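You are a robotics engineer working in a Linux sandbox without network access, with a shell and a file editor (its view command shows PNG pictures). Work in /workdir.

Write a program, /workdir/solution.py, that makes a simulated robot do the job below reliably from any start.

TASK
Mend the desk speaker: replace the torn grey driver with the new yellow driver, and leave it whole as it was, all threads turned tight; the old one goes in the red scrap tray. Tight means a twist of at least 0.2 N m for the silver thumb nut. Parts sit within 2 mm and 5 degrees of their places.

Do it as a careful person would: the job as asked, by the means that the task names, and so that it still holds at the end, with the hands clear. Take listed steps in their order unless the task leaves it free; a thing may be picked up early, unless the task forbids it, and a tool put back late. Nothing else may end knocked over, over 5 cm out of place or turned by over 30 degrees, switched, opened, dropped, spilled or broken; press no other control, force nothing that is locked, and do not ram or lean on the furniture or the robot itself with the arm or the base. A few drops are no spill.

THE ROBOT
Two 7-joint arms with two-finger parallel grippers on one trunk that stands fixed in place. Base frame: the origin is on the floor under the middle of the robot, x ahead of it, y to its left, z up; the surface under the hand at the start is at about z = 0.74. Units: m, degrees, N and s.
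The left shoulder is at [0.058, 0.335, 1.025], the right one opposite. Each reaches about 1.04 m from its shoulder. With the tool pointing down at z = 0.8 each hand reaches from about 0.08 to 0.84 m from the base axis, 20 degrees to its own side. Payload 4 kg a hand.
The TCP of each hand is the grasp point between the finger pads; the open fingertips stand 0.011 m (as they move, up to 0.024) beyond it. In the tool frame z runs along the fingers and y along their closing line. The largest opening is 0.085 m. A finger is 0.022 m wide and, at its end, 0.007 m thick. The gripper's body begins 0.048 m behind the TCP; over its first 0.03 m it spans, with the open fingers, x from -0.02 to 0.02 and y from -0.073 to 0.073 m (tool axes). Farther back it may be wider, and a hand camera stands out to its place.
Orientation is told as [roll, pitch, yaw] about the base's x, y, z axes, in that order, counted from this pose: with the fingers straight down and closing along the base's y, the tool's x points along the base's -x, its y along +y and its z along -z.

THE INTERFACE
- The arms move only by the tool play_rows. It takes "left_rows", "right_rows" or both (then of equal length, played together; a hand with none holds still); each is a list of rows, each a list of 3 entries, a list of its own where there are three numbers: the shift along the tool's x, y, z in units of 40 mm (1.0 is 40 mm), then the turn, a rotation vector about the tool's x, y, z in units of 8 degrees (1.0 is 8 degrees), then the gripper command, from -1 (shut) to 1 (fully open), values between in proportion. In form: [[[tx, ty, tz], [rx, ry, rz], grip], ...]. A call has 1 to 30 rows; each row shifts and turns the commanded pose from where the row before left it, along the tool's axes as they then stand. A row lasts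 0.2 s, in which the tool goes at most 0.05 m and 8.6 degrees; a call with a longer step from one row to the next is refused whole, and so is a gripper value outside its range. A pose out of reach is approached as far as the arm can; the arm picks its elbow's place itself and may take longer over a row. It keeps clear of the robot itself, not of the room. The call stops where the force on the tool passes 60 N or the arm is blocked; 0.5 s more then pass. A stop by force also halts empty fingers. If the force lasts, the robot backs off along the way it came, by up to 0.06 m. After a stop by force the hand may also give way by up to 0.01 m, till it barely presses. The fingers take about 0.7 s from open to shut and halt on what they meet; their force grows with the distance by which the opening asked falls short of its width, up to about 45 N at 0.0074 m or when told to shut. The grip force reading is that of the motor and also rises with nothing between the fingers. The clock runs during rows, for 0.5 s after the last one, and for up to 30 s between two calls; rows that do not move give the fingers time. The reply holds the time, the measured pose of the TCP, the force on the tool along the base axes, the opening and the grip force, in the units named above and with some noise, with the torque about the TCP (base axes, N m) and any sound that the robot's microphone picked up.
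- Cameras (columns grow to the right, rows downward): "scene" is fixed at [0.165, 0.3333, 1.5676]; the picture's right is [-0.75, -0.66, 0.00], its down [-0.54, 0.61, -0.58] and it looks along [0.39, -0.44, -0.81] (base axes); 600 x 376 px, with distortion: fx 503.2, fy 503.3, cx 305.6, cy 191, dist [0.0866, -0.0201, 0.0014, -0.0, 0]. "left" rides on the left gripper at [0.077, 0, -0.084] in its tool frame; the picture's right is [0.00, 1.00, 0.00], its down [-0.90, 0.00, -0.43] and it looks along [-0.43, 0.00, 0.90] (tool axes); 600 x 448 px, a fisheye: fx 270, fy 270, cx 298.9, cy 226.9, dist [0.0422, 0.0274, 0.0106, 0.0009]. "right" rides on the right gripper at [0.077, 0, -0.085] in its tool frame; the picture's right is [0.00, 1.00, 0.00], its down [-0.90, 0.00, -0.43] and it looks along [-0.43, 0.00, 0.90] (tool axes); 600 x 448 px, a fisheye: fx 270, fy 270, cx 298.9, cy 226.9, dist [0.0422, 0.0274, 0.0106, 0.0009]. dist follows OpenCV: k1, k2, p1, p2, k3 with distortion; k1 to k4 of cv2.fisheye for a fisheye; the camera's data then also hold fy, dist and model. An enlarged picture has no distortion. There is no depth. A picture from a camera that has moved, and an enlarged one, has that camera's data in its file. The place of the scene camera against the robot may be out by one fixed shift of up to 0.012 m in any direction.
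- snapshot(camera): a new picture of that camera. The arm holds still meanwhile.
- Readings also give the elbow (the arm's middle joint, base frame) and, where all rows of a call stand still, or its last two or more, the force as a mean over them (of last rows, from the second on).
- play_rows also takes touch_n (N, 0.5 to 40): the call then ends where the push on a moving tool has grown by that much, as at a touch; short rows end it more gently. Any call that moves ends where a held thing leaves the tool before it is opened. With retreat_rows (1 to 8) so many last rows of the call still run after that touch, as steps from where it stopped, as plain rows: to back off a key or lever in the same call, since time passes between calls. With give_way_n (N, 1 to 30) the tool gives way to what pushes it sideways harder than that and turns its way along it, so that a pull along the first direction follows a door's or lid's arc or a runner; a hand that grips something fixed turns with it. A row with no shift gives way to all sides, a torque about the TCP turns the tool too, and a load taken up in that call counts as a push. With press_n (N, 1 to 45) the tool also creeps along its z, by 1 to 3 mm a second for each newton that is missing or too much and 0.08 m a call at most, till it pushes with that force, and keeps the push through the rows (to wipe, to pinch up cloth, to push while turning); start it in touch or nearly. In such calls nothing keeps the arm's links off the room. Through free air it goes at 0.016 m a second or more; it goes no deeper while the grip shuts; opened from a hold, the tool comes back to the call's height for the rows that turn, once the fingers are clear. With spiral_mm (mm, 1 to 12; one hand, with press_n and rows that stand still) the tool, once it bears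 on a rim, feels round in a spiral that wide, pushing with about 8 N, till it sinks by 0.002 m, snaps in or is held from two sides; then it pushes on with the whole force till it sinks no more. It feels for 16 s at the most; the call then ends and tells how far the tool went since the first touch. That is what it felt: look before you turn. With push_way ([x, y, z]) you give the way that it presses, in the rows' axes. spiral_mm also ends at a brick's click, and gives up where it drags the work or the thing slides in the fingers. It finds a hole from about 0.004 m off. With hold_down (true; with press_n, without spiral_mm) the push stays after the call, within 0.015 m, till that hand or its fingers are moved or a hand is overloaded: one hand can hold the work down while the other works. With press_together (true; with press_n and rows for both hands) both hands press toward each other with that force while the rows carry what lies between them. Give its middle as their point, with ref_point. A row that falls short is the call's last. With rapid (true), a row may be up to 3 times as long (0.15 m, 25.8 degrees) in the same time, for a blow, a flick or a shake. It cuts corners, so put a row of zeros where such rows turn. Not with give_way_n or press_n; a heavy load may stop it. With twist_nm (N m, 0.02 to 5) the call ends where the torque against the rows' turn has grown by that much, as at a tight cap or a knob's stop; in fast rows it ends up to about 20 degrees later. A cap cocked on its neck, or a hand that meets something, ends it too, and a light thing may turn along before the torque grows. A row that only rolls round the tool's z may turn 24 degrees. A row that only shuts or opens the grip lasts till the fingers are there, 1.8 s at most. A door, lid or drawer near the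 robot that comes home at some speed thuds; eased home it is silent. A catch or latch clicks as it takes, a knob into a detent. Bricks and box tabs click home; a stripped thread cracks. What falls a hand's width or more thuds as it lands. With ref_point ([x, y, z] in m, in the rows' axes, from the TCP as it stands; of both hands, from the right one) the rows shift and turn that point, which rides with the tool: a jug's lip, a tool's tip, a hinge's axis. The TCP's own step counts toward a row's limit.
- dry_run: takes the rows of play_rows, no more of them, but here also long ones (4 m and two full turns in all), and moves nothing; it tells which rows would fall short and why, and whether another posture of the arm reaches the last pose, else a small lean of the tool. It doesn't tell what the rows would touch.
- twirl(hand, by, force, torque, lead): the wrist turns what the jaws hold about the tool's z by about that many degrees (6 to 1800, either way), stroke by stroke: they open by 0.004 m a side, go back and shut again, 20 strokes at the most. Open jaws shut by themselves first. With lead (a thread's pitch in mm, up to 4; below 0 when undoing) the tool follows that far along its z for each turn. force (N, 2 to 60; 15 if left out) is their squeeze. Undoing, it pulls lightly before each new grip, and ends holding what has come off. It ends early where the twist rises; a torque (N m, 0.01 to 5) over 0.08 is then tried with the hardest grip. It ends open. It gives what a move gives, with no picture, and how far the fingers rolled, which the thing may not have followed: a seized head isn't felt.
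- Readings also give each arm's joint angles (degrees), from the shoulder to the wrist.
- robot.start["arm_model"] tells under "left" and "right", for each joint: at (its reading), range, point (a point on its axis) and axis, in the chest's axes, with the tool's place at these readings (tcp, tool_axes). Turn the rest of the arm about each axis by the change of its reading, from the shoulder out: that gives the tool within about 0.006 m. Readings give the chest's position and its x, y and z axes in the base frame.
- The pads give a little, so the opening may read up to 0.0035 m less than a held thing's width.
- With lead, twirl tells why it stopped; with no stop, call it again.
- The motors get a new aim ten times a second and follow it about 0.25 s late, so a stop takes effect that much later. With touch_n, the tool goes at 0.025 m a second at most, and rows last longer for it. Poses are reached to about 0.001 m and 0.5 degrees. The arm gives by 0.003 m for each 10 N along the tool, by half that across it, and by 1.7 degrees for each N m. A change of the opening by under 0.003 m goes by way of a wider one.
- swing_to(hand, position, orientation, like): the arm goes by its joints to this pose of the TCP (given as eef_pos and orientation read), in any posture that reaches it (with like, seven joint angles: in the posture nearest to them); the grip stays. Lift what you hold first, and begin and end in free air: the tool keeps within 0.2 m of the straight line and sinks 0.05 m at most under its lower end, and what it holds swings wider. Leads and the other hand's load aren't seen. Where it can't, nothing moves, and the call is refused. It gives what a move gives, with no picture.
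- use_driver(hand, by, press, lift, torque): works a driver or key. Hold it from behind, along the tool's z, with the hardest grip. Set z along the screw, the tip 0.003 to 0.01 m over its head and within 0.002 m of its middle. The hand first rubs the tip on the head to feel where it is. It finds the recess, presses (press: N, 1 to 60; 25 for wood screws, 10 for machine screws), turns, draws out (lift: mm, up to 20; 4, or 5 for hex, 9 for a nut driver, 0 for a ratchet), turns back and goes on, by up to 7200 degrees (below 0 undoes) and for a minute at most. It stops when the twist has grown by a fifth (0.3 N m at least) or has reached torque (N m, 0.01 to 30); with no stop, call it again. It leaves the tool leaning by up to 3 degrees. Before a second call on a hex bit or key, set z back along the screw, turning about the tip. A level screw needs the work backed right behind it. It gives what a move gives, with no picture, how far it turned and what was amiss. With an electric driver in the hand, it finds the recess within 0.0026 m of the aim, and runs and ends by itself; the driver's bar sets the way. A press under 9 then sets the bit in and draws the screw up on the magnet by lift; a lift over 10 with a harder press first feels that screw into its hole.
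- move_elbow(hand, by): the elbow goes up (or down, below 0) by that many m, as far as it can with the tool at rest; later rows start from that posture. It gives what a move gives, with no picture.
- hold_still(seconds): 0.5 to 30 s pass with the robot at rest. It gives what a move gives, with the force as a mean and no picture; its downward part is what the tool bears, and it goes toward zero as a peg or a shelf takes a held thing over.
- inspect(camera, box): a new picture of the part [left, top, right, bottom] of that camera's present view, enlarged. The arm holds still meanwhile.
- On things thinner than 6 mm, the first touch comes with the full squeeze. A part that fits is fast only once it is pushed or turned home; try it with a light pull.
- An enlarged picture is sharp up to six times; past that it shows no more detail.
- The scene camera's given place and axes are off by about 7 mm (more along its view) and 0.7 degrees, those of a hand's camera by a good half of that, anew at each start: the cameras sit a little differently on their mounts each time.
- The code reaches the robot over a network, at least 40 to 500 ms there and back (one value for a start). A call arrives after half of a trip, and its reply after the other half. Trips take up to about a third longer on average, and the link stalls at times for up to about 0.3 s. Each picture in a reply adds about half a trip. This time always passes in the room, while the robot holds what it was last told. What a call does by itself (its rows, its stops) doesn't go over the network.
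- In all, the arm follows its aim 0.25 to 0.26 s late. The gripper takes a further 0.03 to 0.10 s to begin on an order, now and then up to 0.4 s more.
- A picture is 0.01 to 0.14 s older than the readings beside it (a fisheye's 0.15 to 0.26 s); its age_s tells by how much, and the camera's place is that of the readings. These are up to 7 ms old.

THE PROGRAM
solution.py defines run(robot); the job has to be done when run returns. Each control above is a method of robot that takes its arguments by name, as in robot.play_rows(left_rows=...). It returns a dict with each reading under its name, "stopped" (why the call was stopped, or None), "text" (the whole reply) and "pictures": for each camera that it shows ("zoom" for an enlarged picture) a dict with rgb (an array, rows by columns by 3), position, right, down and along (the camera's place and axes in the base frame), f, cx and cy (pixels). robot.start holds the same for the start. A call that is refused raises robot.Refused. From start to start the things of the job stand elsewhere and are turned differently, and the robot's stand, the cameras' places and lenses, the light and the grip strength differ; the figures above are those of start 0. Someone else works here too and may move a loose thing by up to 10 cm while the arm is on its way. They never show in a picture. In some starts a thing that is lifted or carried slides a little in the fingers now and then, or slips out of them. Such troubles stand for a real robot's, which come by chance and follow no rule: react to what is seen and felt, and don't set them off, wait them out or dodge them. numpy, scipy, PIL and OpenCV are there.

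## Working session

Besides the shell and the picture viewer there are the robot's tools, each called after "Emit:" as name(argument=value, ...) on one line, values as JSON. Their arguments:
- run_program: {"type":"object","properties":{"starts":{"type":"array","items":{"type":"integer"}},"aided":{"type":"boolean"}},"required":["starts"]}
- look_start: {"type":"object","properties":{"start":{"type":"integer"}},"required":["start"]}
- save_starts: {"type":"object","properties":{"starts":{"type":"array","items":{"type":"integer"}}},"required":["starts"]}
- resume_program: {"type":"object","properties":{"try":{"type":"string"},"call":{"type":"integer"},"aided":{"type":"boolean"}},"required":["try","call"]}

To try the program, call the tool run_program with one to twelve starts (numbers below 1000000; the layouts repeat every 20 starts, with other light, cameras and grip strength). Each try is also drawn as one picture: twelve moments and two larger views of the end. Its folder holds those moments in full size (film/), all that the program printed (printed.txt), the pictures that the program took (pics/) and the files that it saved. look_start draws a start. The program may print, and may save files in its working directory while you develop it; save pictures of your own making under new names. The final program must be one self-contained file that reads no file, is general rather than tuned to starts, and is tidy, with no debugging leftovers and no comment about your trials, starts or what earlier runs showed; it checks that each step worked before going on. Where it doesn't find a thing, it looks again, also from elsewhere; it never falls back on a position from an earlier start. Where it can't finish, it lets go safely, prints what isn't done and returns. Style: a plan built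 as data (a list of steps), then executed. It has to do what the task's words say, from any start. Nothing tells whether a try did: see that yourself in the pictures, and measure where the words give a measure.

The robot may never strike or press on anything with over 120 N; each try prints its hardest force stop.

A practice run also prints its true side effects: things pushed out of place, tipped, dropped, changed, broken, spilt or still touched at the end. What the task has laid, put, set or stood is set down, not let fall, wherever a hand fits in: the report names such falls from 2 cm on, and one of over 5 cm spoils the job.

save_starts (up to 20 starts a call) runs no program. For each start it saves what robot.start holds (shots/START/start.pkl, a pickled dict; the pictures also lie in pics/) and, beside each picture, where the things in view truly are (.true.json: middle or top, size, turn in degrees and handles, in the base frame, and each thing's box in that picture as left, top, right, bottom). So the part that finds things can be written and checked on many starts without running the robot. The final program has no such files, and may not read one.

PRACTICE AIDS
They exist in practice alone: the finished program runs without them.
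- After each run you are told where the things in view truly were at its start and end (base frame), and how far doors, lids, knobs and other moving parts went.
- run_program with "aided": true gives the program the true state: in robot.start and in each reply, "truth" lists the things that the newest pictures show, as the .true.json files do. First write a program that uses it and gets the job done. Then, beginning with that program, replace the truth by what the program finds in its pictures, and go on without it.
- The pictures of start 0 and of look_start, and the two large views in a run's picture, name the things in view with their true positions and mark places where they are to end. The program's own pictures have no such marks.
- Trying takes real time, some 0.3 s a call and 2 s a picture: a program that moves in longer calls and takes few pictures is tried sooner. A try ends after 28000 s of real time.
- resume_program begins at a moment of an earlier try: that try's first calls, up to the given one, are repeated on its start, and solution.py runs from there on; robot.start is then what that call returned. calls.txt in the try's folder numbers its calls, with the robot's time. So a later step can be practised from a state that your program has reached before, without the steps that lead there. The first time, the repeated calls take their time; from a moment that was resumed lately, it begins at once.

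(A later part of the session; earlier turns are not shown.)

```bash
cd /workdir; ls; cat build.sh; wc -l src/*; cat src/a_core.py
```

```text
__pycache__
bak
build.sh
dev
pics
runs
shots
solution.py
src
start0
#!/bin/sh
# usage: build.sh [extra files]; with no files the plain program is built
cd /workdir && cat src/[a-e]_*.py "$@" > solution.py && python3 -m py_compile solution.py && wc -l solution.py
  205 src/a_core.py
  108 src/b_hand.py
  176 src/c_find.py
  139 src/d_bench.py
  746 src/e_job.py
 1374 total
"""Mend the desk speaker: take it apart, swap the driver and screw it together again."""
from copy import copy
from dataclasses import dataclass

import cv2
import numpy as np
from scipy import ndimage
from scipy.spatial.transform import Rotation

TABLE = 0.74
SHOULDER = np.array([0.058, -0.335])
TOOL_DOWN = np.diag([-1.0, 1.0, -1.0])
LENS = np.array([0.077, 0.0, -0.0855])  # the hand camera's place in the tool's axes


class Trouble(Exception):
    """A step hasn't worked out."""


# ---------------------------------------------------------------- geometry
# A pose is x, y, z of the middle of a thing's underside, then its roll, pitch and yaw.

def turned(yaw, pitch=0.0, roll=0.0):
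    return Rotation.from_euler("xyz", [roll, pitch, yaw], degrees=True).as_matrix()


def heading(degrees):
    return np.array([np.cos(np.radians(degrees)), np.sin(np.radians(degrees))])


def nearest(angle, to, period=360.0):
    """The angle, shifted by whole periods to lie closest to another."""
    return to + (angle - to + period / 2) % period - period / 2


def bearing(xy):
    """Direction of a place as seen from the right shoulder."""
    return np.degrees(np.arctan2(xy[1] - SHOULDER[1], xy[0] - SHOULDER[0]))


def apart(a, b):
    return np.hypot(a[0] - b[0], a[1] - b[1])


def placed(points, pose):
    """Points of a thing in the base frame."""
    return points @ turned(pose[5], pose[4], pose[3]).T + pose[:3]


def covers(pose, size, places):
    """Which places lie within the ground plan of a box."""
    local = abs((places[..., :2] - pose[:2]) @ turned(pose[5])[:2, :2])
    return (local[..., 0] < size[0] / 2) & (local[..., 1] < size[1] / 2)


def fingertip(gap):
    """How far the fingertips stand beyond the TCP at an opening."""
    return np.interp(gap, [0, 0.024, 0.04, 0.058, 0.07, 0.085], [0.024, 0.0238, 0.0224, 0.0194, 0.0162, 0.0109])


# ---------------------------------------------------------------- outlines

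def circle(radius, top, bottom=None, centre=(0, 0), hole=False, count=48):
    """Outline points as rows of x, y, normal x, normal y, top height, bottom height."""
    normal = heading(np.arange(count) * 360 / count).T
    heights = np.tile([top, top if bottom is None else bottom], (count, 1))
    return np.hstack([normal * radius + centre, -normal if hole else normal, heights])


def oblong(length, width, corner, top, bottom, count=24):
    rows = []
    for sign in (1, -1):
        for t in np.linspace(-1, 1, count):
            rows.append([sign * length / 2, t * (width / 2 - corner), sign, 0, top, bottom])
            rows.append([t * (length / 2 - corner), sign * width / 2, 0, sign, top, bottom])
    return np.array(rows)


# ---------------------------------------------------------------- pictures

class View:
    """A picture of the hand camera, with the hand as it then stood.

    A mount is how the camera is off its nominal place: a shift and three turns in its own axes.
    """

    def __init__(self, picture, tcp, tool, gap):
        self.data, self.tcp, self.tool, self.gap = picture, tcp, tool, gap
        self.rgb = cv2.GaussianBlur(picture["rgb"].astype(np.float32), (0, 0), 0.8)
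        self.hidden = np.zeros(self.rgb.shape[:2], np.uint8)
        self.position = tcp + tool @ LENS
        self.axes = Rotation.from_matrix(np.column_stack([picture[k] for k in ("right", "down", "along")])).as_matrix()

    def eye(self, mount):
        return self.position + self.axes @ mount[:3]

    def project(self, points, mount):
        d = self.data
        local = (points - self.eye(mount)) @ (self.axes @ turned(mount[5], mount[4], mount[3]))
        if d.get("model") == "fisheye":
            radius = np.maximum(np.hypot(local[..., 0], local[..., 1]), 1e-9)
            angle = np.arctan2(radius, local[..., 2])
            scale = angle * np.polyval([*d["dist"][::-1], 1], angle ** 2) / radius
        else:
            scale = 1 / np.maximum(local[..., 2], 1e-3)
        return local[..., :2] * scale[..., None] * [d["f"], d.get("fy", d["f"])] + [d["cx"], d["cy"]]

    def without(self, boxes, mount):
        """This view, leaving out what lies behind some boxes, each given as a pose and a size."""
        view, steps = copy(self), np.linspace(-0.5, 0.5, 5)
        view.hidden = self.hidden.copy()
        for pose, size in boxes:
            box = np.stack(np.meshgrid(steps, steps, [0, 1]), -1).reshape(-1, 3) * size
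            pixels = np.clip(self.project(placed(box, pose), mount), -3000, 3000)
            cv2.fillConvexPoly(view.hidden, cv2.convexHull(pixels.astype(np.int32)), 1)
        return view

    def shows(self, points, mount):
        """Which points lie in the picture and are neither hidden nor behind the hand."""
        pixels = self.project(points, mount)
        inside = np.clip(pixels, 4, np.array(self.rgb.shape[1::-1]) - 5)
        seen = (inside == pixels).all(-1) & (self.hidden[inside[..., 1].astype(int), inside[..., 0].astype(int)] == 0)
        if self.data.get("model") == "fisheye":
            seen &= np.linalg.norm(pixels - [self.data["cx"], self.data["cy"]], axis=-1) < 0.95 * self.data["f"]
        eye = (self.eye(mount) - self.tcp) @ self.tool
        ray = (points - self.tcp) @ self.tool - eye
        for face in (0.013, 0.0, -0.013):
            share = (face - eye[0]) / np.minimum(ray[..., 0], -1e-9)
            side = abs(eye[1] + share * ray[..., 1]) - self.gap / 2
            back = fingertip(self.gap) - eye[2] - share * ray[..., 2]
            finger = (back > -0.002) & (side > -0.002) & (side < 0.011 + np.maximum(0.25 * back, 1.6 * back - 0.03))
            seen &= ~((share < 1) & (finger | (back > fingertip(self.gap) + 0.042)))
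        return seen

    def sample(self, pixels):
        pixels = pixels.astype(np.float32)
        return cv2.remap(self.rgb, pixels[..., 0], pixels[..., 1], cv2.INTER_LINEAR, borderMode=cv2.BORDER_REPLICATE)


def trace(view, outline, pose, mount):
    """The points of a silhouette that are in view, their pixels, the directions across it and the pixels per metre."""
    normal = np.column_stack([outline[:, 2:4], np.zeros(len(outline))])
    points = outline[:, [0, 1, 4]]
    eye = (view.eye(mount) - pose[:3]) @ turned(pose[5], pose[4], pose[3])
    points[:, 2] = np.where(((eye - points) * normal).sum(1) > 0, outline[:, 5], outline[:, 4])
    keep = ~np.isnan(points[:, 2])
    points, normal = points[keep], normal[keep]
    keep = view.shows(placed(points, pose), mount)
    points, normal = points[keep], normal[keep]
    if len(points) < 4:
        return None
    pixels = view.project(placed(points, pose), mount)
    tangent = view.project(placed(points + 1e-4 * np.cross([0, 0, 1], normal), pose), mount) - pixels
    length = np.linalg.norm(tangent, axis=1, keepdims=True) + 1e-9
    return points, pixels, tangent[:, ::-1] * [1, -1] / length, np.median(length) / 1e-4


def find_edges(view, outline, pose, mount, reach):
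    """For each outline point in view, the strongest colour step across the silhouette within reach."""
    traced = trace(view, outline, pose, mount)
    if not traced:
        return None
    points, pixels, across, scale = traced
    half = int(np.ceil(2 * reach * scale)) + 3
    steps = np.arange(-half, half + 1) * 0.5
    profile = view.sample(pixels[:, None] + steps[None, :, None] * across[:, None])
    contrast = np.linalg.norm(profile[:, 4:] - profile[:, :-4], axis=2)
    steps = steps[2:-2]
    best = np.clip((contrast * (1 - 0.3 * (steps / steps[-1]) ** 2)).argmax(1), 1, len(steps) - 2)
    before, peak, after = (contrast[np.arange(len(best)), best + k] for k in (-1, 0, 1))
    shift = steps[best] + 0.25 * np.clip((before - after) / np.minimum(before - 2 * peak + after, -1e-6), -2, 2)
    sharp = (peak > 5) & (peak > 0.98 * np.maximum(before, after))
    return points, pixels + shift[:, None] * across, across, sharp, scale


def fit(views, outline, pose, spread, mount, mount_spread=(0,) * 6, reaches=(0.004, 0.002, 0.001)):
    """Lay an outline on the edges in the views.

    The spreads say how far each number of the pose and of the camera's mount may be off.
    Gives the pose, the mount and the share of the outline that lies on an edge.
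    """
    prior = np.array([*pose, *mount], float)
    sigma = np.array([*spread, *mount_spread], float)
    state, free, share = prior.copy(), np.flatnonzero(sigma), 0.0
    for reach in reaches:
        found = [(view, find_edges(view, outline, state[:6], state[6:], reach)) for view in views]
        found = [(view, *edges) for view, edges in found if edges]
        if not found:
            return prior[:6], prior[6:], 0.0

        def misfit(s):
            return np.concatenate([((view.project(placed(points, s[:6]), s[6:]) - pixels) * across).sum(1)
                                   for view, points, pixels, across, _, _ in found])

        sharp = np.concatenate([edges[4] for edges in found])
        width = max(0.35 * reach * np.mean([edges[5] for edges in found]), 0.6)
        miss = misfit(state)
        slope = np.column_stack([(misfit(state + np.eye(12)[k] * sigma[k] * 1e-3) - miss) * 1e3 for k in free])
        offset, step = (state - prior)[free] / sigma[free], np.zeros(len(free))
        for softness in (2, 1.5, 1, 1, 1, 1):
            weight = sharp / (1 + ((miss + slope @ step) / (width * softness)) ** 2) / (2 * width) ** 2
            step = -np.linalg.solve(slope.T * weight @ slope + np.eye(len(free)), slope.T * weight @ miss + offset)
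        state[free] += step * sigma[free]
        share = np.mean(sharp & (abs(misfit(state)) < 1.2))
    return state[:6], state[6:], share
```

```bash
cd /workdir; cat src/b_hand.py
```

```text
# ---------------------------------------------------------------- the hand

def attitude(xy, yaw, lean, tilt):
    """The tool's axes at a yaw, leaning away from the shoulder, and tilted about the fingers' closing line."""
    return turned(bearing(xy), -lean) @ turned(yaw - bearing(xy), tilt) @ TOOL_DOWN


def lean_for(xy, z):
    """The lean that brings a far place within reach."""
    beyond = apart(xy, SHOULDER) - np.sqrt(0.72 ** 2 - (z - 0.705) ** 2)
    return np.degrees(np.arcsin(np.clip(beyond / 0.32, 0, 0.6)))


class Hand:
    """Turns poses into rows, and keeps track of where the arm was last told to be."""

    def __init__(self, robot, side, reply):
        self.robot, self.side, self.reply = robot, side, reply
        self.aim, self.axes, self.opening = self.position, self.tool, self.gap
        self.yaw, self.lean, self.tilt = self.measured_yaw(), 0.0, 0.0

    def read(self, name):
        return self.reply[f"{self.side}_{name}"]

    @property
    def position(self):
        return np.array(self.read("eef_pos"))

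    @property
    def tool(self):
        return turned(*self.read("orientation")[::-1]) @ TOOL_DOWN

    @property
    def gap(self):
        return self.read("finger_gap")

    def measured_yaw(self):
        """The yaw with its whole turns, which the last wrist joint tells."""
        expected = bearing(self.position) - 170 + 1.15 * self.read("joint angles")[6]
        return nearest(self.read("orientation")[2], expected)

    def row(self, aim, axes):
        shift = self.axes.T @ (aim - self.aim) / 0.04
        turn = Rotation.from_matrix(self.axes.T @ axes).as_rotvec(degrees=True) / 8
        self.aim, self.axes = aim, axes
        return [shift.tolist(), turn.tolist(), float(np.clip(self.opening / 0.0425 - 1, -1, 1))]

    def wait(self, count=1, opening=None):
        """Rows that stand still; the first one may work the fingers."""
        if opening is not None:
            self.opening = opening
        return [[[0, 0, 0], [0, 0, 0], self.row(self.aim, self.axes)[2]]] * count

    def line(self, xy=None, z=None, yaw=None, lean=None, tilt=None, step=0.045):
        """Rows along a straight line; what is left out stays as it is."""
        start = np.array([*self.aim, self.yaw, self.lean, self.tilt])
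        wanted = [*(self.aim[:2] if xy is None else xy[:2]), z, yaw, lean, tilt]
        end = np.array([old if new is None else new for old, new in zip(start, wanted)])
        askew = Rotation.from_matrix(self.axes @ attitude(start, *start[3:]).T).as_rotvec()
        turn = np.linalg.norm((end - start)[3:]) + np.degrees(np.linalg.norm(askew)) + max(start[4], end[4]) / 2
        count = int(np.ceil(max(np.linalg.norm(end[:3] - start[:3]) / step, turn / 8, 1)))
        self.yaw, self.lean, self.tilt = end[3:]
        return [self.row(point[:3], Rotation.from_rotvec(askew * left).as_matrix() @ attitude(point, *point[3:]))
                for point, left in zip(np.linspace(start, end, count + 1)[1:], np.linspace(1, 0, count + 1)[1:])]

    def roll(self, yaw, rise=0.0, step=23.5):
        """Rows that only turn the tool about its own axis and follow a thread along it."""
        count = int(np.ceil(max(abs(yaw - self.yaw) / step, 1)))
        spin = Rotation.from_euler("z", (self.yaw - yaw) / count, degrees=True).as_matrix()
        self.yaw = yaw
        return [self.row(self.aim - self.axes[:, 2] * rise / count, self.axes @ spin) for _ in range(count)]

    def play(self, rows, trust=0.3, **options):
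        """Play the rows. Gives the reason why they didn't run to their end, or None."""
        for first in range(0, len(rows), 30):
            self.reply = self.robot.play_rows(**{f"{self.side}_rows": rows[first:first + 30]}, **options)
            if self.reply["stopped"]:
                break
        stop = self.reply["stopped"]
        askew = Rotation.from_matrix(self.tool @ self.axes.T).magnitude() > np.radians(5)
        if not stop and (askew or np.linalg.norm(self.position - self.aim) > 0.012):
            stop = "the arm fell short"
        self.follow(1.0 if stop else trust)
        return stop

    def move(self, rows, **options):
        """Play rows that have to run to their end."""
        stop = self.play(rows, **options)
        if stop:
            raise Trouble(stop)

    def follow(self, trust):
        """Draw the tracked aim toward the measured pose."""
        error = Rotation.from_matrix(self.tool @ self.axes.T).as_rotvec()
        self.aim = self.aim + trust * (self.position - self.aim)
        self.axes = Rotation.from_rotvec(trust * error).as_matrix() @ self.axes
        if trust == 1.0:
            self.yaw = self.measured_yaw()

    def view(self, box=None):
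        """A picture from the hand: the whole fisheye, or an enlarged part of it."""
        if box is None:
            picture = self.robot.snapshot(camera=self.side)["pictures"][self.side]
        else:
            picture = self.robot.inspect(camera=self.side, box=list(box))["pictures"]["zoom"]
        return View(picture, self.position, self.tool, self.gap)
```

```bash
cd /workdir; cat src/d_bench.py
```

```text
# ---------------------------------------------------------------- room on the bench

FREE_YAWS = (-335, -190)  # counted from the bearing; they keep the wrist off its stops and the elbow inboard
SLACK = 0.013             # the open fingers stand this much wider than the thing they take
FORWARD, BACK = -30, 50   # the hand's utmost tilts near the table
DODGE = 12                # the tilt away from a wall


def sidestep(tilt):
    """How far along the tool's x the fingers stand off a thing's middle, to keep clear of a wall."""
    return -0.004 * np.sign(tilt) if abs(tilt) == DODGE else 0.0


def hand_discs(width, tilt):
    """Discs that bound the open hand and its line of sight: height over the fingertips, x and y in the tool's axes, radius."""
    half = (width + SLACK) / 2
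    side = [(0.002, 0, half, 0.012), (0.03, 0, half + 0.018, 0.016), (0.055, 0, 0.055, 0.022)]
    middle = [(0.03, 0.02, 0, 0.012), (0.06, 0.04, 0, 0.015), (0.085, 0.08, 0, 0.03), (0.085, 0, 0, 0.05),
              (0.17, 0, 0, 0.075), (0.33, 0, 0, 0.075)]
    cos, sin = heading(tilt)
    return [(h * cos + x * sin - (r - 0.011) * abs(sin), x * cos - h * sin + sidestep(tilt), y, r)
            for h, x, y, r in side + [(h, x, -y, r) for h, x, y, r in side] + middle]


def in_reach(places, yaws, tilt):
    """Whether the wrist is neither too near to the shoulder nor too far, nor tilted out to the wall, by yaw and place."""
    wrist = places - SHOULDER + 0.31 * heading(tilt)[1] * heading(yaws).T[:, None]
    distance, outward = np.linalg.norm(wrist, axis=-1), np.minimum(places[:, 1] - SHOULDER[1], 0.07) - wrist[..., 1]
    return (distance > 0.28) & (distance < 0.68) & (outward < 0.01)


class Bench:
    """A map of the table top, made from the pictures."""
    CELL = 0.005

    def __init__(self):
        xs, ys = np.arange(0.05, 1.0, self.CELL), np.arange(-0.9, 0.55, self.CELL)
        self.points = np.dstack(np.broadcast_arrays(xs[:, None], ys, TABLE))
        self.mat, self.bare, self.ever_bare = np.zeros((3, len(xs), len(ys)), bool)

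    def update(self, view, mount):
        """Note where a view shows the bare mat, or the bare wood beside it."""
        colours = chart(view, mount, self.points)
        seen = colours["seen"] & (np.linalg.norm(self.points - view.position, axis=-1) < 0.62)
        mat = ndimage.binary_opening(colours["bare"], np.ones((3, 3)))
        self.mat |= mat & seen
        bare = ndimage.binary_closing(mat | (colours["wood"] & (self.past_mat() > -0.015)), np.ones((1, 4)))
        self.bare[seen] = bare[seen]
        self.ever_bare |= bare & seen

    def past_mat(self):
        """How far each column of the map lies to the right of the mat."""
        return (np.argmax(self.mat.sum(0) > 20) - np.arange(self.mat.shape[1])) * self.CELL

    def open_ground(self, boxes):
        """Where the map has shown bare ground, or a low one of these boxes, or the rim of a tall one."""
        ground = self.ever_bare.copy()
        for pose, size in boxes:
            ground |= covers(pose, np.add(size, 0.04), self.points)
        return ndimage.binary_closing(ground, iterations=4)

    def cells(self, places):
        """The map's indices of some places."""
        cells = np.round((places[..., :2] - self.points[0, 0, :2]) / self.CELL).astype(int)
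        return tuple(np.moveaxis(np.clip(cells, 0, np.array(self.mat.shape) - 1), -1, 0))

    def strays(self, view, mount, boxes, colour):
        """Places on open ground where a view shows a patch of some colour that isn't one of these boxes."""
        points = ndimage.zoom(self.points, (2, 2, 1), order=1)
        colours = chart(view.without([(pose, np.add(size, 0.004)) for pose, size in boxes], mount), mount, points)
        ground = ndimage.binary_erosion(self.open_ground(boxes), iterations=2)[self.cells(points)]
        patches = ground & colours["seen"] & colours[colour] & ~colours["wood"]
        labels, count = ndimage.label(ndimage.gaussian_filter(1.0 * patches, 2) > 0.42)
        return [points[labels == label].mean(0) for label in range(1, count + 1)]

    def heights(self, boxes):
        """How tall things stand, given the known ones as poses and sizes.

        What has never shown as bare is taken to be tall, and to lean back as a standing leaflet does.
        The wall is a little way past the mat.
        """
        known, ground = 1.0 * (self.past_mat() > 0.16), self.ever_bare.copy()
        for pose, size in boxes:
            known = np.maximum(known, size[2] * covers(pose, size, self.points))
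            ground |= covers(pose, np.add(size, 0.03), self.points)
        rows = np.arange(len(ground))[:, None]
        last = np.maximum.accumulate(np.where(ground, rows, -1), axis=0)
        slope = np.where(last < 0, 0, np.minimum(2.75 * self.CELL * (rows - last), 0.27))
        return np.maximum(known, ndimage.grey_opening(slope, (1, 4)))

    def clearance(self, heights, discs, tip, places, yaws):
        """The least distance of the discs from anything as tall as they are, by yaw and place."""
        def room(free):
            return (ndimage.distance_transform_edt(free) - ndimage.distance_transform_edt(~free)) * self.CELL

        rooms = {rise: room(heights <= max(tip + rise, 0)) for rise in {disc[0] for disc in discs}}
        least = np.inf
        for rise, x, y, radius in discs:
            centres = places + (y * heading(yaws + 90) - x * heading(yaws)).T[:, None]
            least = np.minimum(least, rooms[rise][self.cells(centres)] - radius)
        return least

    def best_yaw(self, boxes, kind, pose, yaws, wish, tilt=0):
        """Of these yaws, the one that leaves the hand room at a thing and lies closest to a wish; and that room."""
        heights, place = self.heights([*boxes, (pose, (*kind.size[:2], 0))]), pose[None, :2]
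        room = self.clearance(heights, hand_discs(kind.size[1], tilt), pose[2] + kind.grip - TABLE, place, yaws)
        room = np.where(in_reach(place, yaws, tilt) | (tilt == 0), room, -1)[:, 0]
        best = np.argmax(np.minimum(room, 0.02) - 2e-5 * abs(yaws - wish))
        return yaws[best], room[best]

    def plots(self, boxes, kinds, near, wish, tilts):
        """A place of bare mat for each of these kinds of thing, as a pose with the hand's yaw; None if there is none.

        The hand can take each of these tilts there.
        """
        heights = np.maximum(self.heights(boxes), np.where(self.ever_bare, 0.02, 0.001) * ~self.bare)
        places = self.points[::2, ::2, :2][(self.bare & self.mat)[::2, ::2]]
        yaws = np.arange(-390.0, -60.0, 10)
        relative = yaws[:, None] - bearing(places.T)
        allowed = np.all([in_reach(places, yaws, tilt) for tilt in tilts], 0) & (places[:, 1] < 0.17)
        cost = np.linalg.norm(places - near[:2], axis=1) + 3e-4 * abs(yaws - wish)[:, None]
        cost[~allowed | (relative < FREE_YAWS[0]) | (relative > FREE_YAWS[1])] = np.inf
        found = []
        for kind in kinds:
            length, width, _ = kind.size
            body = [(-kind.grip, x * (length - width) / 2, 0, width / 2 + 0.004) for x in (-1, 0, 1)]
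            discs = [disc for tilt in tilts for disc in hand_discs(width, tilt)] + body
            room = self.clearance(heights, discs, kind.grip, places, yaws)
            on_mat = self.clearance(1.0 * ~self.mat, body, kind.grip, places, yaws)
            total = np.where(room > 0.003, cost - 12 * np.minimum(room, 0.024) - 5 * np.minimum(on_mat, 0.01), np.inf)
            if not np.isfinite(total).any():
                found.append(None)
                continue
            turn, place = np.unravel_index(total.argmin(), total.shape)
            found.append(np.array([*places[place], TABLE, 0, 0, yaws[turn]]))
            heights = np.maximum(heights, 0.02 * covers(found[-1], (length + 0.01, width + 2 * SLACK), self.points))
        return found
```

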